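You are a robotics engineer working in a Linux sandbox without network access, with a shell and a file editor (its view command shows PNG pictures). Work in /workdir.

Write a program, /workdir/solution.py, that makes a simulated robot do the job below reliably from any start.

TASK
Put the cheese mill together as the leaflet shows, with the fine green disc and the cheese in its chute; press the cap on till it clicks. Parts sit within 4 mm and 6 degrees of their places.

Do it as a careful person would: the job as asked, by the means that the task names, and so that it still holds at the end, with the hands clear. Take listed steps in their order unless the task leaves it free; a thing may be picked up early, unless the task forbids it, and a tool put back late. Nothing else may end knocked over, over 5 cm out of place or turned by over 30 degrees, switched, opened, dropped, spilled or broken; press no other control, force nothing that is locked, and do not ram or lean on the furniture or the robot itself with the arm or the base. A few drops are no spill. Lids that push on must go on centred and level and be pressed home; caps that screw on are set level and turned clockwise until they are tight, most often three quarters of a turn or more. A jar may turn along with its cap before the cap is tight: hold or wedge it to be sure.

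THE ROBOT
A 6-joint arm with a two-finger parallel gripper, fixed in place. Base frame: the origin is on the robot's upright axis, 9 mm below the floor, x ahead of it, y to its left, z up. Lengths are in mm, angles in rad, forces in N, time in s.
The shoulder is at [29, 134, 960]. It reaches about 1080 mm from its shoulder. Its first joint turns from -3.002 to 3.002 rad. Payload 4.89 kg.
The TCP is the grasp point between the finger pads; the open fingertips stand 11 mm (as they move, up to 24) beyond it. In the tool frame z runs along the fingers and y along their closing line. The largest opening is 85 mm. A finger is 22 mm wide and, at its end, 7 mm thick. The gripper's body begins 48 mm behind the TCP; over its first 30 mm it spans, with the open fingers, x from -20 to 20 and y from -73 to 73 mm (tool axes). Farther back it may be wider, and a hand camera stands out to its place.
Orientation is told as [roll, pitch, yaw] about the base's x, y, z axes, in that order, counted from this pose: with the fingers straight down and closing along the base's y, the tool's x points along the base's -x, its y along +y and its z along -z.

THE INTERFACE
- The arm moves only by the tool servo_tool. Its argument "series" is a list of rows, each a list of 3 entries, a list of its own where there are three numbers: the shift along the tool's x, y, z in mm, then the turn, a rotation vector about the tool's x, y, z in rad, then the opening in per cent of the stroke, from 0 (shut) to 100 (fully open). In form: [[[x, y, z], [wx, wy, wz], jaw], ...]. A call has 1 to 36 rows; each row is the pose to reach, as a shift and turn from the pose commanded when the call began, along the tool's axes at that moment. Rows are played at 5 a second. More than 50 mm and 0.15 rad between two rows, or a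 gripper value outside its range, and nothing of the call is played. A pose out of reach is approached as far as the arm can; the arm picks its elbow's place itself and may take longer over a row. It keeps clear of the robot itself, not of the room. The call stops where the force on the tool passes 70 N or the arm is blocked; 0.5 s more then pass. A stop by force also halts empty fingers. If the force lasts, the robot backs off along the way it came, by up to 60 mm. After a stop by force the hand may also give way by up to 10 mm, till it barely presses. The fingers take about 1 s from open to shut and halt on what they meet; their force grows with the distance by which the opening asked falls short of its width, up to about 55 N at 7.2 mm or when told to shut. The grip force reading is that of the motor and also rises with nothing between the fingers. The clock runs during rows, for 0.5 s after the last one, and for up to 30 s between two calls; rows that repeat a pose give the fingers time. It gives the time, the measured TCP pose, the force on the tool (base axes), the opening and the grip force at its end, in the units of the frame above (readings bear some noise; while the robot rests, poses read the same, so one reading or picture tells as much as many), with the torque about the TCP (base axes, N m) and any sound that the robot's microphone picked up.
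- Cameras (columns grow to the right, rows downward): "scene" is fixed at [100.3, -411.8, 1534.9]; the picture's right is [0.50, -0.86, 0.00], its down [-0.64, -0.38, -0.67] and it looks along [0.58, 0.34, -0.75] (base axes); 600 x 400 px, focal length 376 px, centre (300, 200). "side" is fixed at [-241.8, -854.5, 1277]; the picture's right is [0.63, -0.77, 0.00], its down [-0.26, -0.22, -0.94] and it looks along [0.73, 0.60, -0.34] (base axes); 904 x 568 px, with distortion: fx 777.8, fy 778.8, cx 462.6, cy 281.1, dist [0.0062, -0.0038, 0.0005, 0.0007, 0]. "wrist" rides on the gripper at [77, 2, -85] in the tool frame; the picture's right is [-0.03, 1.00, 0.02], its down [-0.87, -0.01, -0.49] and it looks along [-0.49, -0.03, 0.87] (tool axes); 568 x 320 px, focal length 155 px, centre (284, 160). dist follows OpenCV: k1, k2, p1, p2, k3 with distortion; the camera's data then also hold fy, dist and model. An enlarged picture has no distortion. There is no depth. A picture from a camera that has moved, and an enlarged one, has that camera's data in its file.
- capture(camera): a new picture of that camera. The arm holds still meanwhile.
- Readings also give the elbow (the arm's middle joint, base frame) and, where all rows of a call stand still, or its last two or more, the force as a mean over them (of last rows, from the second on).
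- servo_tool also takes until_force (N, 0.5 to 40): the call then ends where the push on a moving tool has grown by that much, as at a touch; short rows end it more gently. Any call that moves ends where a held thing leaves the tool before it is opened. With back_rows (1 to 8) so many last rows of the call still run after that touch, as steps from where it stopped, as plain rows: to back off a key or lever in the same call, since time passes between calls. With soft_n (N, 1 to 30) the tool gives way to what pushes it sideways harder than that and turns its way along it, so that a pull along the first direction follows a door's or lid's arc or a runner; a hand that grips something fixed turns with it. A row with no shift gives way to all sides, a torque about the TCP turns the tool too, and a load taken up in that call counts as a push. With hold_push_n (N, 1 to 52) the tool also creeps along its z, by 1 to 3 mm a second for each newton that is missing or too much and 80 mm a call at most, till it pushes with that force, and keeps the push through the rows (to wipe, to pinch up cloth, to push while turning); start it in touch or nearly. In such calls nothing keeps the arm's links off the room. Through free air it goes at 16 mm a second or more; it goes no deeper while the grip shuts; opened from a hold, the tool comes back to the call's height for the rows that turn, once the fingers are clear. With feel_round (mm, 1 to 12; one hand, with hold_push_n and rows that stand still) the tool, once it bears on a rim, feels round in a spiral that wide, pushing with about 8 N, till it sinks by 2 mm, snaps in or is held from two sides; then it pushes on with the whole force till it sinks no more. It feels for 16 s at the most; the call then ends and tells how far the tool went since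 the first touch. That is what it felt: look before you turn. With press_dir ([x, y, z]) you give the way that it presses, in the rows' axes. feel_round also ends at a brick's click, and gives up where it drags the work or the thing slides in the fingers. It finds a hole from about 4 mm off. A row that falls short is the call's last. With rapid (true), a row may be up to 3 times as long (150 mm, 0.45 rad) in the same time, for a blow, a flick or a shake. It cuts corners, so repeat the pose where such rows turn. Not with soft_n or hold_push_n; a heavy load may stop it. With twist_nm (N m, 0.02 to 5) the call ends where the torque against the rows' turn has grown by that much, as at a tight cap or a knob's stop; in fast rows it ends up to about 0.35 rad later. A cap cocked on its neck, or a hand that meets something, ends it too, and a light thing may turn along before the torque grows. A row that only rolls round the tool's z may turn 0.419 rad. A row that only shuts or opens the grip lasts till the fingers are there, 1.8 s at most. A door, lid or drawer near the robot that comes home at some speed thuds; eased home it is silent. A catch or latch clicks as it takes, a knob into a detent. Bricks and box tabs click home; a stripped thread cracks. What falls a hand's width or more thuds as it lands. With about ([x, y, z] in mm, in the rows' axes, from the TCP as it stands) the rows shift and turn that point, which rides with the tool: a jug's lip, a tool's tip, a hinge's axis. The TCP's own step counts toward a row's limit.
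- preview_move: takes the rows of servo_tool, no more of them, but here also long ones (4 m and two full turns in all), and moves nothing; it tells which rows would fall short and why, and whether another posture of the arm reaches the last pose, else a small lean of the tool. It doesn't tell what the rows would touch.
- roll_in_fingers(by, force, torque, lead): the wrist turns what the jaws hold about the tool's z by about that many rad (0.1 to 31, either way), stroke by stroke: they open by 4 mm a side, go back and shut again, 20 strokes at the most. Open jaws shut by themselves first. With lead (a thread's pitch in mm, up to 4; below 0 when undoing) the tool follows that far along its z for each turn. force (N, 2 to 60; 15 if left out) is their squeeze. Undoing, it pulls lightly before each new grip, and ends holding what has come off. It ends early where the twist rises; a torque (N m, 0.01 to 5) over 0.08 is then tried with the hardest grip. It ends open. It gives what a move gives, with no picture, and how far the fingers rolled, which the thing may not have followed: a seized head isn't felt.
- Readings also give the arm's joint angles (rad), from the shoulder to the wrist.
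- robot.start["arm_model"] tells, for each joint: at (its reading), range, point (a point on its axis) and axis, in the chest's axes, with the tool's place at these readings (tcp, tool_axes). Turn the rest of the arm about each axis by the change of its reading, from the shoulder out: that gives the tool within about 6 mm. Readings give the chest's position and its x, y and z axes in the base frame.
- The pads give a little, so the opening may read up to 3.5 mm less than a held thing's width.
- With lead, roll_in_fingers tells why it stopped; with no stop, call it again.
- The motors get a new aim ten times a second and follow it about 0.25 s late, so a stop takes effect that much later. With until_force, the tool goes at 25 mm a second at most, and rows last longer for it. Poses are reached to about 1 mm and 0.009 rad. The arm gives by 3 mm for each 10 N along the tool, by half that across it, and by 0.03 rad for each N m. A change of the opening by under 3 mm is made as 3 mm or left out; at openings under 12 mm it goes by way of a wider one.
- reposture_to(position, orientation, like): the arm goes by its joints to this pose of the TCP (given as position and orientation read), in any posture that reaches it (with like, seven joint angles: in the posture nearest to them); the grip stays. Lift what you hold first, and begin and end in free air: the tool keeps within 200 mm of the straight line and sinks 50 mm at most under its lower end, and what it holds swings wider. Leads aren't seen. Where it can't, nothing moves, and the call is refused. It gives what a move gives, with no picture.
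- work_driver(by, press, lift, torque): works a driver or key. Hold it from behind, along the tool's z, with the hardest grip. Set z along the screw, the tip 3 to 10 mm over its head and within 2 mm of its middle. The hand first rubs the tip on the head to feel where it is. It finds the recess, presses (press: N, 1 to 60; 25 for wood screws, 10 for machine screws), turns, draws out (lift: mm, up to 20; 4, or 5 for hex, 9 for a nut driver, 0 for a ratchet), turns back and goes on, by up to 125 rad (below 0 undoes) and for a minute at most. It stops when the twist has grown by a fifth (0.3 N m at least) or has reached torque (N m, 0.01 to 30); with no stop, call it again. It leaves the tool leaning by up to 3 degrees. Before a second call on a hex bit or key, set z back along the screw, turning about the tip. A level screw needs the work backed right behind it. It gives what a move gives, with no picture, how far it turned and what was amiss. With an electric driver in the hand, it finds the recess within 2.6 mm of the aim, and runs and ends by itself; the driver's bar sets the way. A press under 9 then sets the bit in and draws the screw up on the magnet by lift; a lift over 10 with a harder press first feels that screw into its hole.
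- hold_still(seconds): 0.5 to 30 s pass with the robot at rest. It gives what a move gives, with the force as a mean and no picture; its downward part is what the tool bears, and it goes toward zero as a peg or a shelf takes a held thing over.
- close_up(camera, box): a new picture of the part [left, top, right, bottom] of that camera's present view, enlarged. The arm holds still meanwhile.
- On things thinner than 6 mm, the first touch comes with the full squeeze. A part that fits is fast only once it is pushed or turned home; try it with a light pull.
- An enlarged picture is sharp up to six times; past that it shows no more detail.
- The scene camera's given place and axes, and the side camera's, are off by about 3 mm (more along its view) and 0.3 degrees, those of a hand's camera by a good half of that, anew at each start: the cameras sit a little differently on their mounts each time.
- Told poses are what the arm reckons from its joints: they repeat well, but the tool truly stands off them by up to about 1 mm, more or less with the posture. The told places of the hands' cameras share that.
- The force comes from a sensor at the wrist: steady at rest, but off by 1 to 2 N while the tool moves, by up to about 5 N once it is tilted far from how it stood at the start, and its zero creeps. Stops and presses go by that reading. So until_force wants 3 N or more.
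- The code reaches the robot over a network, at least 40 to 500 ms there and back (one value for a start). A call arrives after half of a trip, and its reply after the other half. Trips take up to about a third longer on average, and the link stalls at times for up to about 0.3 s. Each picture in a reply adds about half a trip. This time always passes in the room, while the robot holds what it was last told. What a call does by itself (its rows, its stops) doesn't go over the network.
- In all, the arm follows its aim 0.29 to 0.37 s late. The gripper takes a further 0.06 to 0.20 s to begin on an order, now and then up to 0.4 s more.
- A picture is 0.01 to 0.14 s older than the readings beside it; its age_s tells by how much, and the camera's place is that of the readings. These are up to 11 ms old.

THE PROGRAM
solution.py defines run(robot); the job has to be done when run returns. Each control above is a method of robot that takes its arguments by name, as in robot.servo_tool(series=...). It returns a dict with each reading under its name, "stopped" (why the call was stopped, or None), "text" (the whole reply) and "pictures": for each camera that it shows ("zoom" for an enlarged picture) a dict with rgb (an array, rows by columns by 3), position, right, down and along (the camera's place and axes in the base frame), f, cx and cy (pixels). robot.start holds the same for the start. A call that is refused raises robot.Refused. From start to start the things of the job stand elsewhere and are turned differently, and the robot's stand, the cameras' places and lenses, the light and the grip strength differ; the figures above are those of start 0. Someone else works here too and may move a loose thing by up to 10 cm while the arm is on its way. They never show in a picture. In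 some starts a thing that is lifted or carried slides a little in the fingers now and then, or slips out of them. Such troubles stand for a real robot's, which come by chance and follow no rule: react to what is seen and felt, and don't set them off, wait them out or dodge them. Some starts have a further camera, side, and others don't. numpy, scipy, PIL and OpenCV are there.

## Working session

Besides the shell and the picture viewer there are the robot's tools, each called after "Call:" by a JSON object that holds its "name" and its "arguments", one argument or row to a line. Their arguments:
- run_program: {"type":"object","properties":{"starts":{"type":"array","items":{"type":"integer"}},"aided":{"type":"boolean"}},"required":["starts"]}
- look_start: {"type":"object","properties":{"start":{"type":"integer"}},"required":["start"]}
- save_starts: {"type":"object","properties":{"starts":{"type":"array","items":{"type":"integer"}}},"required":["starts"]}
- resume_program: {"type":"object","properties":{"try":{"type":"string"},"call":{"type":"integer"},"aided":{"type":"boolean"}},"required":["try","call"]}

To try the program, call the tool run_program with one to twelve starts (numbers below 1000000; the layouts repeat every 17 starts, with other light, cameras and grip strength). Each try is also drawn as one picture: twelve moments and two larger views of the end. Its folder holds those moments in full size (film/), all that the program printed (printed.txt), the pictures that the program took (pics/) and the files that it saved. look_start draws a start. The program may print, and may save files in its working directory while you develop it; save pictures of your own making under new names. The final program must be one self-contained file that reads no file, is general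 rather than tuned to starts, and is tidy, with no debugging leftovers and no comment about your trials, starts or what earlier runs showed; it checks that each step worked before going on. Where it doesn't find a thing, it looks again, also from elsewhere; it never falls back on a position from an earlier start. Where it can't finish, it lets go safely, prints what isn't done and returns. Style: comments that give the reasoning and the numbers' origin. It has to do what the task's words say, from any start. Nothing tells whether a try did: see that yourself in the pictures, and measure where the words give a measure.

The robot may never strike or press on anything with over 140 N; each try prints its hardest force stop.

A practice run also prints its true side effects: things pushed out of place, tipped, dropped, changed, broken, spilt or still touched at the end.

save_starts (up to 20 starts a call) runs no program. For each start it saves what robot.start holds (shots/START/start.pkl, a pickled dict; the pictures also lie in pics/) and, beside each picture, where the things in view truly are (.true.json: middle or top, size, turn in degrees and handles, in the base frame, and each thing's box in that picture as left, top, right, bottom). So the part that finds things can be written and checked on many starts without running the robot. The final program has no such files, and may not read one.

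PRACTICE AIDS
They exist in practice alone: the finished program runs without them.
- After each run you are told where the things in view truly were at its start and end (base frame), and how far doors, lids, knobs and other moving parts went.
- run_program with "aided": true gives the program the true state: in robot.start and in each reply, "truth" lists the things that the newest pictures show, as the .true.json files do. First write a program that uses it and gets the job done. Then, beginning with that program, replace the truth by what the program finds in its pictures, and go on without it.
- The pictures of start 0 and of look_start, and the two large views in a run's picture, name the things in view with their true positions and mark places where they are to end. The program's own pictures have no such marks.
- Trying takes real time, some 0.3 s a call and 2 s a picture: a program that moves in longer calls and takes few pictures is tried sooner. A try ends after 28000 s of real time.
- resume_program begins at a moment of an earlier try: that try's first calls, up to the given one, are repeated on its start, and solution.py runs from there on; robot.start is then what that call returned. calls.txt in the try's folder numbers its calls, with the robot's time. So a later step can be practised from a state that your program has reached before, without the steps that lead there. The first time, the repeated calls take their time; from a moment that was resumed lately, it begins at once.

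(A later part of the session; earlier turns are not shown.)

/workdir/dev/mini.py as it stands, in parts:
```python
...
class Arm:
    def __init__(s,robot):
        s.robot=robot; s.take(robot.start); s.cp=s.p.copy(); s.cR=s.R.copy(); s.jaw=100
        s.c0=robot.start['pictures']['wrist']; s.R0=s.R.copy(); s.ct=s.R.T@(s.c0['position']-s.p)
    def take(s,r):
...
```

View /workdir/pics/a.png

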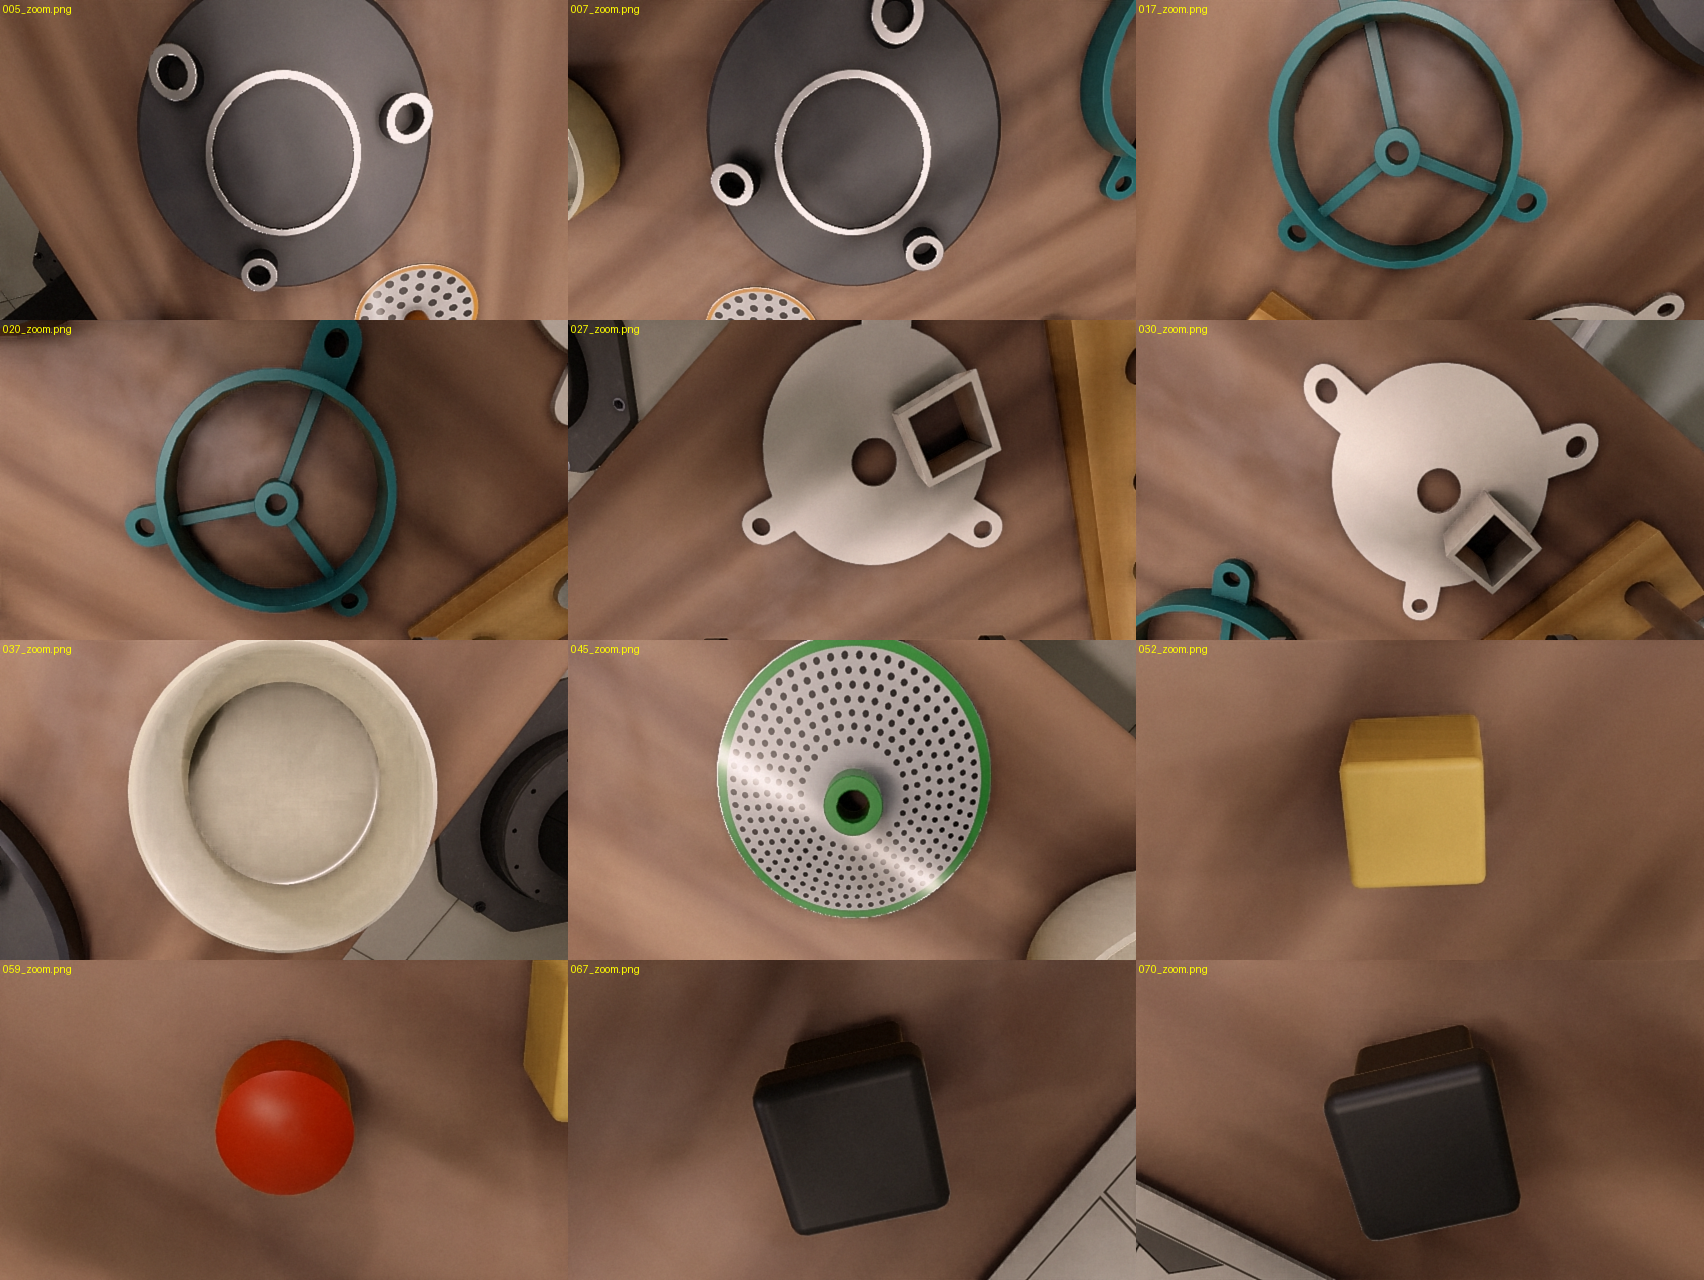

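View /workdir/pics/b.png

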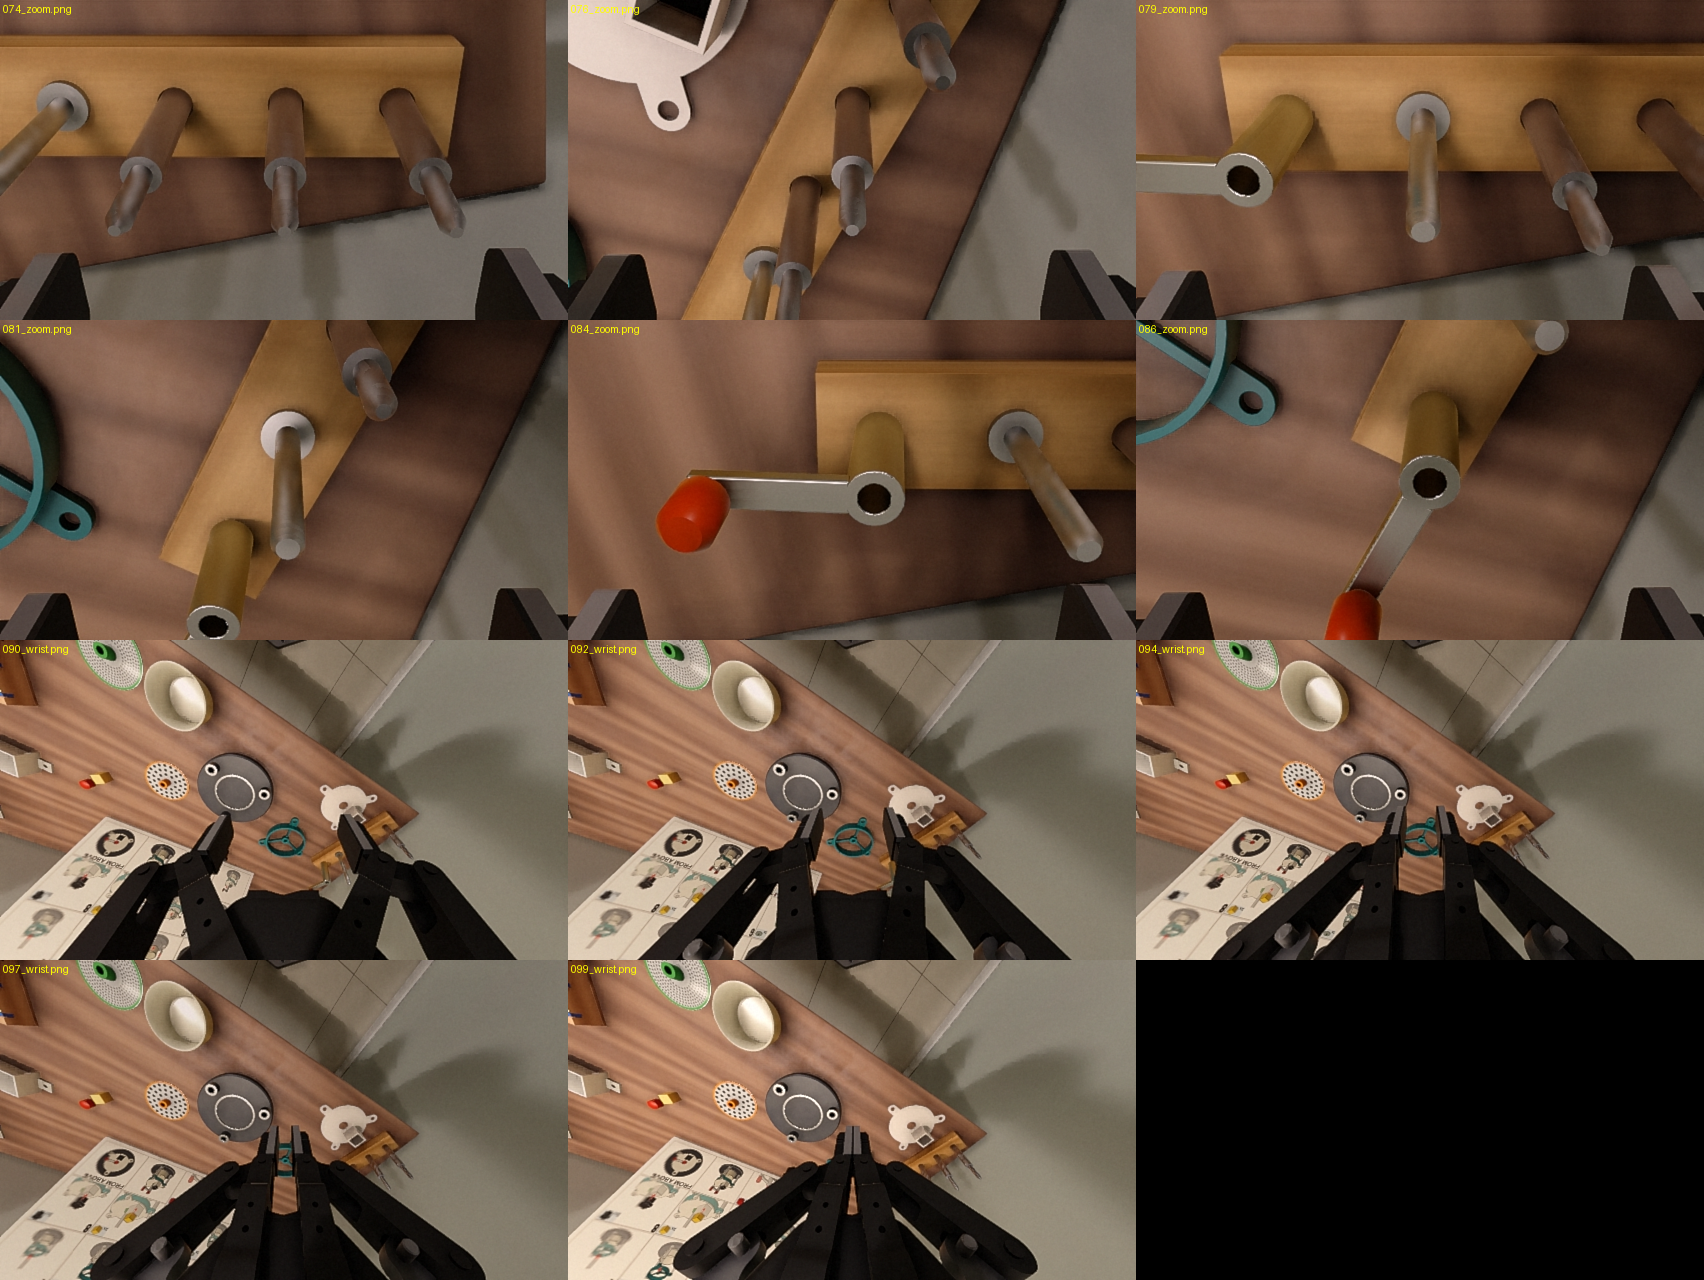

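```bash
mkdir -p /workdir/src; cd /workdir; cat > src/10_geom.py <<'E'
import cv2
import numpy as np
from scipy.spatial.transform import Rotation

# ----------------------------------------------------------------------------------------------
# Poses: 4 x 4 matrices in the base frame, mm and rad
# ----------------------------------------------------------------------------------------------

UP = np.array([0.0, 0.0, 1.0])
THIRD = 2 * np.pi / 3


def pose(at=(0, 0, 0), turn=(0, 0, 0)):
    """The pose at a point, turned by a rotation vector."""
    matrix = np.eye(4)
    matrix[:3, :3] = Rotation.from_rotvec(turn).as_matrix()
    matrix[:3, 3] = at
    return matrix


def shift(x=0.0, y=0.0, z=0.0):
    return pose((x, y, z))


def spin(angle):
    return pose(turn=(0, 0, angle))


def upright(at, yaw=0.0):
    return pose(at, (0, 0, yaw))


def inv(matrix):
    return np.linalg.inv(matrix)


def apply(matrix, points):
    return np.asarray(points, float) @ matrix[:3, :3].T + matrix[:3, 3]


def turn_of(matrix):
    return Rotation.from_matrix(matrix[:3, :3]).as_rotvec()


def yaw_of(matrix):
    return np.arctan2(matrix[1, 0] - matrix[0, 1], matrix[0, 0] + matrix[1, 1])


def tilt_of(matrix):
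    return np.arccos(np.clip(matrix[2, 2], -1, 1))


def wrap(angle, period=2 * np.pi):
    return (angle + period / 2) % period - period / 2


def heading(angle):
    return np.array([np.cos(angle), np.sin(angle), 0.0])


def bearing(vector):
    return np.arctan2(vector[1], vector[0])


def length(vector):
    return np.linalg.norm(vector, axis=-1)


def apart(a, b):
    """The level distance between two poses."""
    return length(a[:2, 3] - b[:2, 3])


# ----------------------------------------------------------------------------------------------
# Shapes: unions of round and square solids, which give their edges and tell what they hide
# ----------------------------------------------------------------------------------------------

SKIN = 0.15     # solids hide only what lies this far behind their surface, so not their own edges


def slab(start, step, low, high):
    """The range of t over which start + t * step lies between low and high."""
    step = np.where(np.abs(step) < 1e-9, 1e-9, step)
    a, b = (low - start) / step, (high - start) / step
    return np.minimum(a, b), np.maximum(a, b)


def line_edge(a, b, outward, step):
    """Rows of [point, tangent, way into free air] along a straight edge, short of its corners."""
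    a, b = np.array(a, float), np.array(b, float)
    count = max(1, int(length(b - a) / step))
    points = a + np.outer((np.arange(count) + 1) / (count + 1), b - a)
    return np.hstack([points, np.tile(np.r_[(b - a) / length(b - a), outward], (count, 1))])


class Round:
    """An upright cylinder or cone, with or without a bore. Pairs of radii are (bottom, top).

    edges names those that show: b and t for the bottom and top rims, B and T for the bore's, s for
    the sides.
    """

    def __init__(self, z0, z1, radius, bore=0.0, at=(0, 0), edges="btBTs"):
        self.z, self.edge_names = (z0, z1), edges
        self.radius, self.bore = np.broadcast_to(radius, 2), np.broadcast_to(bore, 2)
        self.frame = shift(at[0], at[1])

    def edges(self, eye, step):
        for name, radius, z, side, end in zip("btBT", [*self.radius, *self.bore], self.z * 2,
                                              (1, 1, -1, -1), (1, -1, 1, -1)):
            if radius > 0 and name in self.edge_names:
                angle = np.linspace(0, 2 * np.pi, max(16, int(2 * np.pi * radius / step)), False)
                c, s, one = np.cos(angle), np.sin(angle), np.ones(len(angle))
                yield np.c_[radius * c, radius * s, z * one, -s, c, 0 * one,
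                            side * c, side * s, end * one]
        # The sides show where the line of sight grazes the cone, prolonged to the eye's height.
        grazing = self.size_at(self.radius, eye[2]) / max(length(eye[:2]), 1e-6)
        if "s" in self.edge_names and abs(grazing) < 1:
            for side in (-1, 1):
                out = heading(bearing(eye) + side * np.arccos(grazing))
                yield line_edge(out * self.radius[0] + UP * self.z[0],
                                out * self.radius[1] + UP * self.z[1], out, step)

    def size_at(self, pair, z):
        return pair[0] + (pair[1] - pair[0]) * (z - self.z[0]) / (self.z[1] - self.z[0])

    def distance(self, points):
        """About the distance from the surface; below zero inside."""
        out, z = length(points[:, :2]), points[:, 2]
        level = np.clip(z, *self.z)
        across = out - self.size_at(self.radius, level)
        if self.bore[0] > 0:
            across = np.maximum(across, self.size_at(self.bore, level) - out)
        return np.maximum(across, np.maximum(self.z[0] - z, z - self.z[1]))

    def hides(self, points, eye):
        ray = eye - points
        near, far = slab(points[:, 2], ray[:, 2], self.z[0] + SKIN, self.z[1] - SKIN)
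        near, far = np.maximum(near, 0), np.minimum(far, 1)

        def beyond(pair, t):
            at = points + ray * t[:, None]
            return length(at[:, :2]) - self.size_at(pair, at[:, 2])

        # Squared distance from the axis less squared radius is a parabola in t: try its vertex.
        size = self.size_at(self.radius, points[:, 2])
        growth = self.size_at(self.radius, eye[2]) - size
        curve = np.maximum((ray[:, :2] ** 2).sum(1) - growth ** 2, 1e-9)
        vertex = np.clip((size * growth - (points * ray)[:, :2].sum(1)) / curve, near, far)
        hit = (near < far) & (np.min([beyond(self.radius, t) for t in (near, far, vertex)], 0) < -SKIN)
        if self.bore[0] > 0:
            hit &= np.maximum(beyond(self.bore, near), beyond(self.bore, far)) > SKIN
        return hit


class Block:
    """An upright box with half sizes half, with or without a square bore; edges as for Round."""

    def __init__(self, z0, z1, half, bore=0.0, at=(0, 0), yaw=0.0, edges="btBTs"):
        self.z, self.edge_names = (z0, z1), edges
        self.half, self.bore = np.broadcast_to(half, 2), bore
        self.frame = upright((at[0], at[1], 0), yaw)

    def edges(self, eye, step):
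        corners = np.array([(1, 1), (-1, 1), (-1, -1), (1, -1), (1, 1)])
        for a, b in zip(corners, corners[1:]):
            for name, half, z, side, end in zip("btBT", [self.half] * 2 + [self.bore] * 2, self.z * 2,
                                                (1, 1, -1, -1), (1, -1, 1, -1)):
                if np.min(half) > 0 and name in self.edge_names:
                    yield line_edge([*a * half, z], [*b * half, z], [*side * (a + b) / 2, end], step)
            if "s" in self.edge_names:
                yield line_edge([*a * self.half, self.z[0]], [*a * self.half, self.z[1]], [*a, 0], step)

    def distance(self, points):
        out = np.abs(points[:, :2])
        across = (out - self.half).max(1)
        if self.bore > 0:
            across = np.maximum(across, self.bore - out.max(1))
        return np.maximum(across, np.maximum(self.z[0] - points[:, 2], points[:, 2] - self.z[1]))

    def hides(self, points, eye):
        ray = eye - points
        near, far = slab(points, ray, np.r_[-self.half, self.z[0]] + SKIN,
                         np.r_[self.half, self.z[1]] - SKIN)
        near, far = np.maximum(near.max(1), 0), np.minimum(far.min(1), 1)
        hit = near < far
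        if self.bore > 0:
            ends = [np.abs(points + ray * t[:, None])[:, :2].max(1) for t in (near, far)]
            hit &= np.maximum(*ends) > self.bore + SKIN
        return hit


class Shape:
    """A union of solids; step is the spacing of the samples on its edges."""

    def __init__(self, step, *solids):
        self.step, self.solids = step, solids
        self.into = [inv(solid.frame) for solid in solids]

    def distance(self, points):
        return np.min([s.distance(apply(m, points)) for s, m in zip(self.solids, self.into)], 0)

    def hides(self, points, eye):
        return np.any([s.hides(apply(m, points), apply(m, eye))
                       for s, m in zip(self.solids, self.into)], 0)

    def edges(self, eye):
        """Points and tangents of all edges, but for those where two solids join flush."""
        points, tangents, probes = [], [], []
        for solid, into in zip(self.solids, self.into):
            for edge in solid.edges(apply(into, eye), self.step):
                points.append(apply(solid.frame, edge[:, :3]))
                tangents.append(edge[:, 3:6] @ solid.frame[:3, :3].T)
                probes.append(apply(solid.frame, edge[:, :3] + 0.3 * edge[:, 6:]))
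        free = self.distance(np.vstack(probes)) > 0
        return np.vstack(points)[free], np.vstack(tangents)[free]


E
cat > src/20_parts.py <<'E'
# ----------------------------------------------------------------------------------------------
# The parts, as measured in close-ups from several sides. Each has its origin on its axis, at its foot.
# ----------------------------------------------------------------------------------------------

LEG_ANGLES = np.pi / 2 + THIRD * np.arange(3)
LEG_PLACES = [70 * heading(angle) for angle in LEG_ANGLES]


def lugs(height, radius, hole):
    for angle, at in zip(LEG_ANGLES, LEG_PLACES):
        yield Round(0, height, radius, hole, at)
        yield Block(0, height, (5, radius), at=59 * heading(angle), yaw=angle, edges="bt")
        for side in (-1, 1):
            beside = 67 * heading(angle) + side * (radius - 1.5) * heading(angle + np.pi / 2)
            yield Block(0, height, (3, 1.5), at=beside, yaw=angle, edges="")


BASE = Shape(2.5, Round(0, 18, 88), Round(18, 20, (88, 86), edges="t"), Round(20, 23, 45.5, 41.5),
             *[Round(20, 38, 12, 7.7, at, edges="btTs") for at in LEG_PLACES])
CUP = Shape(2.5, Round(0, 3, (38, 40), edges=""), Round(3, 48, (40, 46.5), (38, 44.5)))
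LEG = Shape(1.2, Round(0, 84, 7), Round(84, 113, 4, edges="bs"), Round(113, 119, (4, 1.8), edges="ts"))
HOUSING = Shape(2.5, Round(0, 22, 57, 53), Round(0, 10, 11, 5.7), *lugs(8, 9, 5),
                *[Block(0, 6, (22, 2.5), at=32 * heading(a), yaw=a, edges="bt") for a in LEG_ANGLES])
SPINDLE = Shape(1.2, Round(0, 20, 5), Round(20, 24, 11), Round(24, 106, 5, edges="bs"),
                Round(106, 108, (5, 3.5), edges="t"))
DISC = Shape(2, Round(0, 2, 50, edges="t"), Round(2, 18, 10, 5.7, edges="btTs"))
LID = Shape(2, Round(0, 4, 56, 12), Block(4, 36, 15.5, 12.5, (0, -31)), *lugs(4, 9.5, 5))
CHEESE = Shape(1, Block(0, 22, 11))
PUSHER = Shape(1.2, Block(0, 26, 11.5), Block(26, 36, 15))
CRANK = Shape(1.5, Round(0, 58, 10, 5.7), Block(52, 58, (27, 6), at=(35, 0)),
              Round(62, 84, 9, at=(55, 0), edges="s"), Round(84, 88, (9, 6), at=(55, 0), edges="bs"))
CAP = Shape(1, Round(0, 14, 11), Round(14, 17, (11, 3), edges=""))
RACK = Shape(4, Block(0, 26, (125, 25)))


E
cat > src/30_fit.py <<'E'
# ----------------------------------------------------------------------------------------------
# Pictures, and fitting shapes to the edges in them
# ----------------------------------------------------------------------------------------------

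class Picture:
    """A picture with its pinhole camera; screens are (shape, pose) of what blocks its view."""

    def __init__(self, data):
        self.rgb = np.asarray(data["rgb"], np.float32)
        self.f, self.centre = data["f"], np.array([data["cx"], data["cy"]]) - 0.5
        axes = Rotation.from_matrix(np.array([data[k] for k in ("right", "down", "along")]).T)
        self.told = self.camera = pose(data["position"], axes.as_rotvec())
        self.size = np.array(self.rgb.shape[1::-1])
        self.screens = []
        self.smooth = cv2.GaussianBlur(self.rgb, (0, 0), 0.8)
        # Most of a picture is plain, so the median step between pixels is its grain.
        self.grain = np.median(length(np.diff(self.smooth[::4], axis=1)))

    @property
    def eye(self):
        return self.camera[:3, 3]

    def project(self, points):
        """Pixels and depths."""
        local = (np.asarray(points) - self.eye) @ self.camera[:3, :3]
        return self.centre + self.f * local[..., :2] / np.maximum(local[..., 2:], 1), local[..., 2]

    def on_level(self, pixel, z):
        """The point at height z that a pixel shows."""
        ray = self.camera[:3, :3] @ np.r_[(np.asarray(pixel) - self.centre) / self.f, 1]
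        return self.eye + ray * (z - self.eye[2]) / min(ray[2], -1e-3)

    def shows(self, points, screens=()):
        pixels, depth = self.project(points)
        seen = (depth > 20) & (pixels > 2).all(1) & (pixels < self.size - 3).all(1)
        for shape, at in [*self.screens, *screens]:
            into = inv(at)
            seen[seen] = ~shape.hides(apply(into, points[seen]), apply(into, self.eye))
        return seen

    def outline(self, shape, at, screens=()):
        """The visible edge points of a shape, their pixels and the edges' normals in the picture."""
        points, tangents = shape.edges(apply(inv(at), self.eye))
        points, tangents = apply(at, points), tangents @ at[:3, :3].T
        pixels, depth = self.project(points)
        along = (self.project(points + 0.1 * tangents)[0] - pixels) / 0.1
        # An edge that points nearly at the camera is too foreshortened to tell anything.
        seen = self.shows(points, [(shape, at), *screens]) & (length(along) * depth > 0.2 * self.f)
        normals = along[seen, ::-1] * (1, -1)
        return points[seen], pixels[seen], normals / length(normals)[:, None]

    def colours(self, pixels):
        grid = np.asarray(pixels, np.float32).reshape(len(pixels), -1, 2)
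        return cv2.remap(self.smooth, grid, None, cv2.INTER_CUBIC, borderMode=cv2.BORDER_REPLICATE)

    def clearness(self, step, brightness):
        """0 to 1: how surely a colour step per pixel is an edge, and not grain or wood figure."""
        return step ** 2 / (step ** 2 + (1.5 * self.grain + 0.015 * brightness + 0.5) ** 2)

    def edges_across(self, pixels, normals, reach):
        """Along each normal, per pixel step: how clear an edge peaks there, and exactly where."""
        steps = np.arange(-reach - 2, reach + 3)
        line = pixels[:, None] + normals[:, None] * steps[:, None]
        beside = normals[:, None, ::-1] * (1.2, -1.2)
        profile = sum(self.colours(line + k * beside) for k in (-1, 0, 1)) / 3
        slope = length(profile[:, 2:] - profile[:, :-2]) / 2
        before, here, after = slope[:, :-2], slope[:, 1:-1], slope[:, 2:]
        # Sharpening in the camera rings beside strong edges; those echoes are left out.
        peak = (here >= before) & (here > after) & (here > 0.25 * cv2.dilate(here, np.ones((1, 9))))
        place = steps[2:-2] + peak * 0.5 * (after - before) / np.maximum(2 * here - before - after, 1e-6)
        return peak * self.clearness(here, profile[:, 2:-2].mean(2)), place

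    def edge_maps(self, slack):
        """For 8 directions, the clearest edge across that direction within slack pixels."""
        gx, gy = (cv2.Sobel(self.smooth, cv2.CV_32F, *order) / 8 for order in ((1, 0), (0, 1)))
        xx, xy, yy = (gx * gx).sum(2), (gx * gy).sum(2), (gy * gy).sum(2)
        clear = self.clearness(np.sqrt(xx + yy) / 1.5, self.smooth.mean(2))
        direction = 0.5 * np.arctan2(2 * xy, xx - yy)
        disc = cv2.getStructuringElement(cv2.MORPH_ELLIPSE, (2 * slack + 1,) * 2)
        maps = [cv2.dilate(clear * np.cos(direction - np.float32(k * np.pi / 8)) ** 8, disc)
                for k in range(8)]
        return np.array([cv2.GaussianBlur(m, (0, 0), 0.5 * slack + 0.3) for m in maps])


def search(shape, at, pictures, span, step, yaws=(0.0,), screens=()):
    """The best pose on a level grid within span of a first guess, and the share of edges it explains."""
    ticks = step * np.arange(-round(span / step), round(span / step) + 1)
    moves = np.array([(x, y, 0) for x in ticks for y in ticks])
    turned = [shift(*at[:3, 3]) @ spin(yaw) @ shift(*-at[:3, 3]) @ at for yaw in yaws]
    total, count = np.zeros((len(turned), len(moves))), np.zeros((len(turned), 1))
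    for picture in pictures:
        maps = picture.edge_maps(int(np.clip(0.6 * step * picture.f / length(at[:3, 3] - picture.eye), 1, 9)))
        for i, trial in enumerate(turned):
            points, _, normals = picture.outline(shape, trial, screens)
            thin = slice(None, None, len(points) // 200 + 1)
            pixels = np.rint(picture.project(points[thin] + moves[:, None])[0])
            pixels = np.clip(pixels, 0, picture.size - 1).astype(int)
            way = np.rint(bearing(normals[thin].T) * 8 / np.pi).astype(int)
            # Clutter has edges in all directions, so those along the wrong one count against it.
            across, along = (maps[(way + k) % 8, pixels[..., 1], pixels[..., 0]] for k in (0, 4))
            total[i] += (across - 0.5 * along).sum(1)
            count[i] += len(way)
    score = total / (count + 10)
    i, j = np.unravel_index(score.argmax(), score.shape)
    return shift(*moves[j]) @ turned[i], score[i, j]


def twist_rows(points, pulls, frame):
    """How edge offsets change with a small shift and turn in a frame; pulls is their change per mm."""
    axes = frame[:3, :3]
    return np.hstack([pulls @ axes, np.cross(points - frame[:3, 3], pulls) @ axes])


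class Fit:
    """A shape's pose, refined till its edges lie on those in the pictures.

    slack holds the uncertainty of the first guess: three shifts and three turns in the axes of frame
    (level axes at the shape if left out). With mount_slack, the hand camera's seat is refined too.
    score is the share of the edges that were found, spread the uncertainty that is left.
    """

    def __init__(self, shape, at, pictures, slack, frame=None, screens=(), mount_slack=None,
                 widths=(4.0, 2.0, 1.2, 0.8)):
        frame = shift(*at[:3, 3]) if frame is None else frame
        stiffness = np.diag(1 / np.maximum(np.r_[slack, mount_slack or [0] * 6], 1e-6) ** 2)
        cameras = [picture.camera for picture in pictures]
        change = np.zeros(12)
        self.at, self.score, self.count, self.spread = at, 0.0, 0, np.array(slack)
        for width in widths:
            found = [self.measure(shape, picture, frame, screens, int(3 * width + 1)) for picture in pictures]
            found = [item for item in found if item]
            if not found:
                return
            rows, clear, place = (np.vstack(column) for column in zip(*found))
            more, every = np.zeros(12), np.arange(len(rows))
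            for _ in range(6):
                # Each sample takes the clearest edge near where it is now expected.
                likely = clear * np.exp(-0.5 * ((place - (rows @ more)[:, None]) / width) ** 2)
                best = likely.argmax(1)
                # Neighbouring samples share their errors, so each counts as good to 1.5 widths only.
                weighted = rows.T * likely[every, best] / (1.5 * width) ** 2
                normal = weighted @ rows + stiffness
                more = np.linalg.solve(normal, weighted @ place[every, best] - stiffness @ change)
            change += more
            self.at = frame @ pose(change[:3], change[3:6]) @ inv(frame) @ at
            self.mount = pose(change[6:9], change[9:])
            if mount_slack:
                for picture, camera in zip(pictures, cameras):
                    picture.camera = camera @ self.mount
        miss = place - (rows @ more)[:, None]
        self.count = len(rows)
        self.score = (clear * np.exp(-0.5 * (miss / 1.5) ** 2)).max(1).sum() / (self.count + 5)
        self.spread = np.sqrt(np.diag(np.linalg.inv(normal)))[:6]

    def measure(self, shape, picture, frame, screens, reach):
        points, pixels, normals = picture.outline(shape, self.at, screens)
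        if len(points) < 5:
            return None
        pulls = np.c_[normals * picture.f, -(normals * (pixels - picture.centre)).sum(1)]
        pulls = pulls @ picture.camera[:3, :3].T / picture.project(points)[1][:, None]
        rows = np.hstack([twist_rows(points, pulls, frame), -twist_rows(points, pulls, picture.camera)])
        return (rows, *picture.edges_across(pixels, normals, reach))


E
cat > dev/tools.py <<'E'
import json,glob,os,sys,time
from PIL import Image
for _f in sorted(glob.glob('/workdir/src/*.py')): exec(compile(open(_f).read(),_f,'exec'))
np.set_printoptions(suppress=True,linewidth=200,precision=3)
def load(f):
    d=json.load(open(f.replace('.png','.json'))); d['rgb']=np.array(Image.open(f).convert('RGB')); p=Picture(d); p.name=os.path.basename(f); return p
def draw(p,items,k=2,screens=()):
    im=cv2.resize(np.clip(p.rgb,0,255).astype(np.uint8),None,fx=k,fy=k,interpolation=cv2.INTER_CUBIC)
    for sh,at in items:
        _,px,_=p.outline(sh,at,screens)
        for u in (px+.5)*k-.5: cv2.circle(im,(int(round(u[0])),int(round(u[1]))),1 if k>1 else 0,(0,255,0) if sh not in(DISC,HOUSING) else (255,0,255),-1)
    return im
def sheet(ims,out,cols=2):
    H=max(i.shape[0] for i in ims);W=max(i.shape[1] for i in ims);rows=(len(ims)+cols-1)//cols
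    M=np.zeros((H*rows,W*cols,3),np.uint8)
    for j,i in enumerate(ims): M[j//cols*H:j//cols*H+i.shape[0],j%cols*W:j%cols*W+i.shape[1]]=i
    Image.fromarray(M).save(out)
def edge_report(shape,obs,screens=(),reach=7,minn=12):
    """obs: list of (picture, pose). For each edge: radial and height correction."""
    acc={}
    for p,at in obs:
        eye=apply(inv(at),p.eye)
        for si,(s,into) in enumerate(zip(shape.solids,shape.into)):
            names=s.edge_names
            for nm in names:
                s.edge_names=nm
                for e in s.edges(apply(into,eye),0.7):
                    F=at@s.frame
                    P=apply(F,e[:,:3]); T=e[:,3:6]@F[:3,:3].T; O=(e[:,6:]*[1,1,0])@F[:3,:3].T*(-1 if nm in 'BT' else 1)
                    ok=p.shows(P,[(shape,at),*screens])&(shape.distance(apply(s.frame,e[:,:3]+.3*e[:,6:]))>0)
                    if ok.sum()<2: continue
                    P,T,O=P[ok],T[ok],O[ok]; u=p.project(P)[0]; al=p.project(P+.1*T)[0]-u; n=al[:,::-1]*(1,-1); n/=length(n)[:,None]
                    J=np.c_[((p.project(P+.1*O)[0]-u)*n).sum(1),((p.project(P+.1*at[:3,2])[0]-u)*n).sum(1)]*10
                    c,pl=p.edges_across(u,n,reach)
                    key=(type(s).__name__,s.z,tuple(float(x) for x in (s.radius if isinstance(s,Round) else s.half)),float(np.max(s.bore)),nm)
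                    acc.setdefault(key,[]).append((J,c,pl))
            s.edge_names=names
    for key,v in acc.items():
        J,c,pl=(np.vstack(x) for x in zip(*v)); d=np.zeros(2)
        if len(J)<minn: continue
        for w in [4,4,3,3,2,2,1.5,1.5,1,1,1]:
            L=c*np.exp(-.5*((pl-(J@d)[:,None])/w)**2); b=L.argmax(1); i=np.arange(len(J)); W=J.T*L[i,b]
            N=W@J+np.eye(2)*.5; d=np.linalg.solve(N,W@pl[i,b])
        print('  ',*key,'n',len(J),'dr %.2f dz %.2f'%tuple(d),'+-%.2f'%np.sqrt(np.linalg.inv(N)[1,1]),'q %.2f'%L[i,b].mean())
E
cat > dev/t1.py <<'E'
exec(open('/workdir/dev/tools.py').read())
D='/workdir/runs/004_start0/pics/'
L=lambda *n:[load(D+'%03d_zoom.png'%i) for i in n]
ps=L(5,7,10,12)
t=time.time()
at,s=search(BASE,upright((682,-121,749),np.radians(-119)),ps,8,2,np.radians([-4,-2,0,2,4]));print(at[:3,3],s,time.time()-t)
f=Fit(BASE,at,ps,[3,3,5,.003,.003,.05],mount_slack=[2,2,2,.004,.004,.004],widths=(4,3,2,1.2,.8,.8));print(f.at[:3,3],np.degrees(turn_of(f.at)),f.score,f.mount[:3,3],turn_of(f.mount),time.time()-t)
edge_report(BASE,[(p,f.at) for p in ps])
M=f.mount; z=f.at[2,3]; ims=[draw(ps[0],[(BASE,f.at)],1)]
for name,sh,c,yaw,n in [('housing',HOUSING,(830,-3),68,(17,20,22)),('lid',LID,(722,132),138,(27,30,32)),('cup',CUP,(499,-175),0,(37,40)),('disc',DISC,(430,-290),0,(45,47)),('cheese',CHEESE,(642,-426),2,(52,55)),('cap',CAP,(659,-476),0,(59,62)),('pusher',PUSHER,(886,-197),-167,(67,70)),('rack',RACK,(853,178),-46,(74,76,79,81,84,86))]:
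    ps=L(*n)
    for p in ps:p.camera=p.camera@M
    at=upright((*c,z),np.radians(yaw))
    if sh in(HOUSING,LID): at=at@shift(0,-11.5)
    a,s=search(sh,at,ps,4,1,np.radians([-2,0,2]))
    f=Fit(sh,a,ps,[3,3,0,0,0,.05]);print(name,at[:3,3],f.at[:3,3],np.degrees(yaw_of(f.at)),s,f.score)
    edge_report(sh,[(p,f.at) for p in ps]); ims.append(draw(ps[0],[(sh,f.at)],1))
rack=f.at
for name,sh,at,n in [('leg',LEG,upright((817,215,z+4)),(74,76)),('spindle',SPINDLE,upright((884,146,z+6)),(79,81,84)),('crank',CRANK,rack@pose((97,0,26),(0,.07,0)),(79,81,84,86))]:
    ps=L(*n)
    for p in ps:p.camera=p.camera@M
    a,s=search(sh,at,ps,4,1,screens=[(RACK,rack)])
    f=Fit(sh,a,ps,[3,3,0,.02,.02,.05],screens=[(RACK,rack)]);print(name,at[:3,3],f.at[:3,3],(inv(rack)@f.at)[:3,3],(inv(rack)@f.at)[:3,2],s,f.score)
    edge_report(sh,[(p,f.at) for p in ps],[(RACK,rack)]); ims.append(draw(ps[-2],[(sh,f.at)],1,[(RACK,rack)]))
sheet(ims,'/workdir/pics/a.png',3)
E
python3 dev/t1.py
```

```text
[ 682. -121.  749.] 0.6468135561980799 0.50966477394104
[ 682.091 -120.335  745.104] [   0.19    -0.03  -117.678] 0.7144431247843323 [0.749 1.388 0.025] [ 0.007 -0.001 -0.001] 0.6800668239593506
   Round (0, 18) (88.0, 88.0) 0.0 t n 2390 dr -0.17 dz -0.22 +-0.15 q 0.94
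   Round (18, 20) (88.0, 86.0) 0.0 t n 381 dr -2.80 dz 6.68 +-0.36 q 0.81
   Round (20, 23) (45.5, 45.5) 41.5 t n 1632 dr -0.10 dz 3.14 +-0.14 q 0.97
   Round (20, 23) (45.5, 45.5) 41.5 B n 1488 dr 0.00 dz 5.38 +-0.15 q 0.93
   Round (20, 23) (45.5, 45.5) 41.5 T n 1488 dr -0.01 dz 2.34 +-0.15 q 0.94
   Round (20, 38) (12.0, 12.0) 7.7 b n 636 dr -0.98 dz -2.20 +-0.30 q 0.36
   Round (20, 38) (12.0, 12.0) 7.7 t n 1240 dr -0.03 dz 0.13 +-0.09 q 0.47
   Round (20, 38) (12.0, 12.0) 7.7 T n 804 dr -0.34 dz 0.31 +-0.11 q 0.46
   Round (20, 38) (12.0, 12.0) 7.7 s n 600 dr -0.33 dz -0.00 +-1.41 q 0.36
housing [840.663  -7.308 745.104] [842.774  -7.425 745.104] 67.24758863168738 0.6122940008390682 0.502210489391969
   Round (0, 22) (57.0, 57.0) 53.0 t n 1483 dr 0.19 dz -3.47 +-0.11 q 0.38
   Round (0, 22) (57.0, 57.0) 53.0 B n 1350 dr 1.74 dz -7.16 +-0.13 q 0.42
   Round (0, 22) (57.0, 57.0) 53.0 T n 1425 dr -1.10 dz 6.33 +-0.11 q 0.44
   Round (0, 10) (11.0, 11.0) 5.7 b n 102 dr -0.07 dz -0.04 +-1.02 q 0.52
   Round (0, 10) (11.0, 11.0) 5.7 t n 294 dr 0.09 dz -1.30 +-0.24 q 0.45
   Round (0, 10) (11.0, 11.0) 5.7 B n 80 dr -0.27 dz -0.70 +-1.10 q 0.39
   Round (0, 10) (11.0, 11.0) 5.7 T n 153 dr -0.36 dz -1.13 +-0.34 q 0.44
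   Round (0, 10) (11.0, 11.0) 5.7 s n 66 dr 0.68 dz 0.00 +-1.41 q 0.42
   Round (0, 8) (9.0, 9.0) 5.0 b n 57 dr -0.45 dz 0.67 +-0.91 q 0.50
   Round (0, 8) (9.0, 9.0) 5.0 t n 360 dr 1.76 dz -0.98 +-0.19 q 0.36
   Round (0, 8) (9.0, 9.0) 5.0 B n 152 dr 1.87 dz -2.17 +-0.44 q 0.40
   Round (0, 8) (9.0, 9.0) 5.0 T n 352 dr -0.78 dz 0.11 +-0.14 q 0.39
   Round (0, 8) (9.0, 9.0) 5.0 s n 88 dr 1.61 dz -0.00 +-1.41 q 0.43
   Block (0, 8) (5.0, 9.0) 0.0 b n 21 dr 1.56 dz -0.21 +-1.23 q 0.62
   Block (0, 8) (5.0, 9.0) 0.0 t n 61 dr 1.55 dz 3.84 +-0.50 q 0.57
   Block (0, 6) (22.0, 2.5) 0.0 b n 538 dr -0.29 dz 3.66 +-0.41 q 0.70
   Block (0, 6) (22.0, 2.5) 0.0 t n 1085 dr 0.17 dz 1.65 +-0.13 q 0.64
lid [729.695 140.546 745.104] [730.171 141.598 745.104] 138.44246305952467 0.6819345850340077 0.5936080416519228
   Round (0, 4) (56.0, 56.0) 12.0 t n 1129 dr -0.41 dz 1.50 +-0.13 q 0.83
   Round (0, 4) (56.0, 56.0) 12.0 B n 222 dr -0.70 dz 5.14 +-0.39 q 0.85
   Round (0, 4) (56.0, 56.0) 12.0 T n 321 dr -0.72 dz 1.33 +-0.22 q 0.86
   Block (4, 36) (15.5, 15.5) 12.5 b n 264 dr 0.17 dz 3.64 +-0.46 q 0.55
   Block (4, 36) (15.5, 15.5) 12.5 t n 528 dr -0.04 dz -0.45 +-0.13 q 0.37
   Block (4, 36) (15.5, 15.5) 12.5 B n 171 dr -0.20 dz 4.04 +-0.48 q 0.61
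   Block (4, 36) (15.5, 15.5) 12.5 T n 420 dr -0.00 dz 5.71 +-0.10 q 0.73
   Block (4, 36) (15.5, 15.5) 12.5 s n 405 dr 0.07 dz -0.00 +-1.41 q 0.51
   Round (0, 4) (9.5, 9.5) 5.0 b n 67 dr -1.61 dz 1.53 +-0.90 q 0.37
   Round (0, 4) (9.5, 9.5) 5.0 t n 395 dr 0.50 dz 1.65 +-0.24 q 0.37
   Round (0, 4) (9.5, 9.5) 5.0 B n 180 dr 0.13 dz 3.89 +-0.38 q 0.38
   Round (0, 4) (9.5, 9.5) 5.0 T n 352 dr -0.09 dz 0.77 +-0.15 q 0.41
   Round (0, 4) (9.5, 9.5) 5.0 s n 40 dr -1.50 dz 0.00 +-1.41 q 0.41
   Block (0, 4) (5.0, 9.5) 0.0 b n 89 dr -0.96 dz 3.74 +-1.00 q 0.44
   Block (0, 4) (5.0, 9.5) 0.0 t n 208 dr 0.55 dz 10.29 +-0.32 q 0.42
cup [ 499.    -175.     745.104] [ 499.94  -173.939  745.104] -1.9998524964402982 0.5810461406466327 0.5027951183630317
   Round (3, 48) (40.0, 46.5) 44.5 t n 769 dr -0.01 dz 0.26 +-0.11 q 0.60
   Round (3, 48) (40.0, 46.5) 44.5 B n 682 dr -0.69 dz 0.37 +-0.17 q 0.48
   Round (3, 48) (40.0, 46.5) 44.5 T n 798 dr -1.50 dz 7.43 +-0.11 q 0.39
disc [ 430.    -290.     745.104] [ 429.932 -289.074  745.104] -2.0001377868155226 0.8105726645026409 0.7720549632423241
   Round (0, 2) (50.0, 50.0) 0.0 t n 799 dr -1.10 dz 2.28 +-0.12 q 0.78
   Round (2, 18) (10.0, 10.0) 5.7 b n 80 dr -0.34 dz 0.49 +-0.77 q 0.71
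   Round (2, 18) (10.0, 10.0) 5.7 t n 178 dr -0.09 dz 1.89 +-0.21 q 0.66
   Round (2, 18) (10.0, 10.0) 5.7 T n 102 dr -0.32 dz 1.91 +-0.27 q 0.67
   Round (2, 18) (10.0, 10.0) 5.7 s n 88 dr -0.18 dz -0.00 +-1.41 q 0.77
cheese [ 642.    -426.     745.104] [ 642.478 -424.674  745.104] 1.5960883303040998 0.6914094867128314 0.4550556786493058
   Block (0, 22) (11.0, 11.0) 0.0 b n 64 dr -0.39 dz 1.09 +-0.38 q 0.63
   Block (0, 22) (11.0, 11.0) 0.0 t n 248 dr -0.07 dz -0.17 +-0.05 q 0.43
   Block (0, 22) (11.0, 11.0) 0.0 s n 136 dr -0.07 dz -0.00 +-1.41 q 0.42
cap [ 659.    -476.     745.104] [ 660.076 -475.656  745.104] -1.9999930899121854 0.669283810783835 0.600036314765005
   Round (0, 14) (11.0, 11.0) 0.0 b n 98 dr 0.04 dz 0.39 +-0.17 q 0.59
   Round (0, 14) (11.0, 11.0) 0.0 t n 196 dr 0.00 dz -0.08 +-0.05 q 0.54
   Round (0, 14) (11.0, 11.0) 0.0 s n 80 dr -0.02 dz 0.00 +-1.41 q 0.57
pusher [ 886.    -197.     745.104] [ 887.502 -196.493  745.104] -167.8206053090111 0.48036768508059785 0.4506719513682821
   Block (0, 26) (11.5, 11.5) 0.0 b n 77 dr -0.05 dz -0.25 +-0.28 q 0.62
   Block (0, 26) (11.5, 11.5) 0.0 s n 90 dr -0.03 dz -0.00 +-1.41 q 0.50
   Block (26, 36) (15.0, 15.0) 0.0 b n 168 dr -0.09 dz 0.86 +-0.12 q 0.44
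   Block (26, 36) (15.0, 15.0) 0.0 t n 336 dr -0.39 dz -0.93 +-0.04 q 0.38
   Block (26, 36) (15.0, 15.0) 0.0 s n 84 dr -0.85 dz 0.00 +-1.41 q 0.32
rack [853.    178.    745.104] [852.224 177.617 745.104] -45.67127627424635 0.6079589337769349 0.5486498857817919
   Block (0, 26) (125.0, 25.0) 0.0 b n 1274 dr -0.99 dz 5.22 +-0.16 q 0.83
   Block (0, 26) (125.0, 25.0) 0.0 t n 2905 dr -0.23 dz 0.00 +-0.04 q 0.57
   Block (0, 26) (125.0, 25.0) 0.0 s n 188 dr -0.94 dz -0.00 +-1.41 q 0.51
leg [817.    215.    749.104] [816.272 214.928 749.104] [-51.812   0.354   4.   ] [-0.002  0.014  1.   ] 0.5894450225163755 0.718790352885425
   Round (0, 84) (7.0, 7.0) 0.0 t n 99 dr -0.01 dz 1.86 +-0.13 q 0.77
   Round (0, 84) (7.0, 7.0) 0.0 s n 356 dr -0.07 dz 0.00 +-1.41 q 0.81
   Round (84, 113) (4.0, 4.0) 0.0 b n 40 dr -0.28 dz 1.66 +-0.33 q 0.68
   Round (84, 113) (4.0, 4.0) 0.0 s n 164 dr -0.04 dz -0.00 +-1.41 q 0.62
   Round (113, 119) (4.0, 1.8) 0.0 t n 32 dr 0.04 dz 0.34 +-0.19 q 0.47
   Round (113, 119) (4.0, 1.8) 0.0 s n 36 dr 0.27 dz 0.10 +-1.33 q 0.55
spindle [884.    146.    751.104] [883.958 146.903 751.104] [44.146  1.239  6.   ] [0.005 0.003 1.   ] 0.6773331862229567 0.7171913029211957
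   Round (20, 24) (11.0, 11.0) 0.0 b n 153 dr -0.09 dz 0.28 +-0.25 q 0.91
   Round (20, 24) (11.0, 11.0) 0.0 t n 247 dr -0.07 dz -3.43 +-0.11 q 0.88
   Round (20, 24) (11.0, 11.0) 0.0 s n 30 dr -0.05 dz -0.00 +-1.41 q 0.94
   Round (24, 106) (5.0, 5.0) 0.0 b n 75 dr -0.10 dz -3.23 +-0.34 q 0.80
   Round (24, 106) (5.0, 5.0) 0.0 s n 702 dr -0.07 dz -0.00 +-1.41 q 0.71
   Round (106, 108) (5.0, 3.5) 0.0 t n 93 dr -0.08 dz 0.96 +-0.09 q 0.63
crank [920.005 108.229 771.104] [922.711 107.465 771.104] [99.438  1.402 26.   ] [ 0.067 -0.001  0.998] 0.6888904811235904 0.7306744410434474
   Round (0, 58) (10.0, 10.0) 5.7 b n 150 dr -0.20 dz -2.06 +-0.24 q 0.79
   Round (0, 58) (10.0, 10.0) 5.7 t n 273 dr -0.17 dz -0.42 +-0.06 q 0.77
   Round (0, 58) (10.0, 10.0) 5.7 T n 192 dr -0.31 dz -0.68 +-0.07 q 0.76
   Round (0, 58) (10.0, 10.0) 5.7 s n 635 dr -0.21 dz -0.00 +-1.41 q 0.74
   Block (52, 58) (27.0, 6.0) 0.0 b n 192 dr -1.89 dz -3.88 +-0.22 q 0.81
   Block (52, 58) (27.0, 6.0) 0.0 t n 325 dr -0.30 dz -0.87 +-0.05 q 0.87
   Round (62, 84) (9.0, 9.0) 0.0 s n 109 dr -0.19 dz 0.00 +-1.41 q 0.81
   Round (84, 88) (9.0, 6.0) 0.0 b n 102 dr -0.43 dz -2.73 +-0.11 q 0.46
   Round (84, 88) (9.0, 6.0) 0.0 s n 14 dr -1.41 dz -1.06 +-1.13 q 0.98
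```

```bash
cd /workdir; cat > dev/t2.py <<'E'
exec(open('/workdir/dev/tools.py').read())
S=lambda i:load('/workdir/runs/002_start0/pics/%03d_zoom.png'%i)
def rings(p,axis,r_z):
    # best (r,z) near each guess, and the best sideways shift of the axis
    side=heading(bearing(axis-p.eye)+np.pi/2); a=np.linspace(0,2*np.pi,120,False); c=np.c_[np.cos(a),np.sin(a),0*a]
    g=np.sqrt((cv2.Sobel(p.smooth,cv2.CV_32F,1,0)**2+cv2.Sobel(p.smooth,cv2.CV_32F,0,1)**2).sum(2))**.6
    out=[]
    for r0,z0 in r_z:
        best=[]
        R,Z,Sd=np.meshgrid(np.arange(r0-1.2,r0+1.21,.1),np.arange(z0-3.5,z0+3.51,.1),np.arange(-6,6.01,.2) if not out else [0],indexing='ij')
        R,Z,Sd=R.ravel(),Z.ravel(),Sd.ravel(); sc=[]
        for k in range(0,len(R),5000):
            P=axis+R[k:k+5000,None,None]*c+Z[k:k+5000,None,None]*UP+Sd[k:k+5000,None,None]*side
            sc.append(cv2.remap(g,p.project(P)[0].astype(np.float32),None,cv2.INTER_LINEAR).mean(1))
        i=np.concatenate(sc).argmax(); axis=axis+Sd[i]*side; out.append((round(R[i],2),round(Z[i],2),round(Sd[i],1)))
    print([tuple(map(float,o)) for o in out])
p=S(11); b=upright((682,-121,749),np.radians(-119))
a,s=search(BASE,b,[p],16,.7); print(a[:3,3],s); f=Fit(BASE,a,[p],[3,3,0,0,0,.02]); print(f.at[:3,3],f.score)
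ims=[draw(p,[(BASE,f.at)],1)]
off=f.at[:3,3]-b[:3,3]
for i,sh,at in [(10,HOUSING,upright((830,-3,749),np.radians(68))@shift(0,-11.5)),(9,LID,upright((722,132,749),np.radians(138))@shift(0,-11.5)),(12,CUP,upright((499,-175,749)))]:
    p=S(i); a,s=search(sh,shift(*off)@at,[p],8,.7); f=Fit(sh,a,[p],[3,3,0,0,0,.02]); print(f.at[:3,3]-at[:3,3],f.score); ims.append(draw(p,[(sh,f.at)],1))
sheet(ims,'/workdir/pics/a.png',2)
E
sed -i 's/1 if k>1 else 0/1/' dev/tools.py; python3 dev/t2.py
```

```text
[ 692.5 -115.4  749. ] 0.4865176597338044
[ 692.391 -115.294  749.   ] 0.43039373670490927
[14.609  7.335 -0.   ] 0.5659333084952672
[13.875 11.367  0.   ] 0.5234694818973349
[12.009  8.284  0.   ] 0.46711293939629916
```

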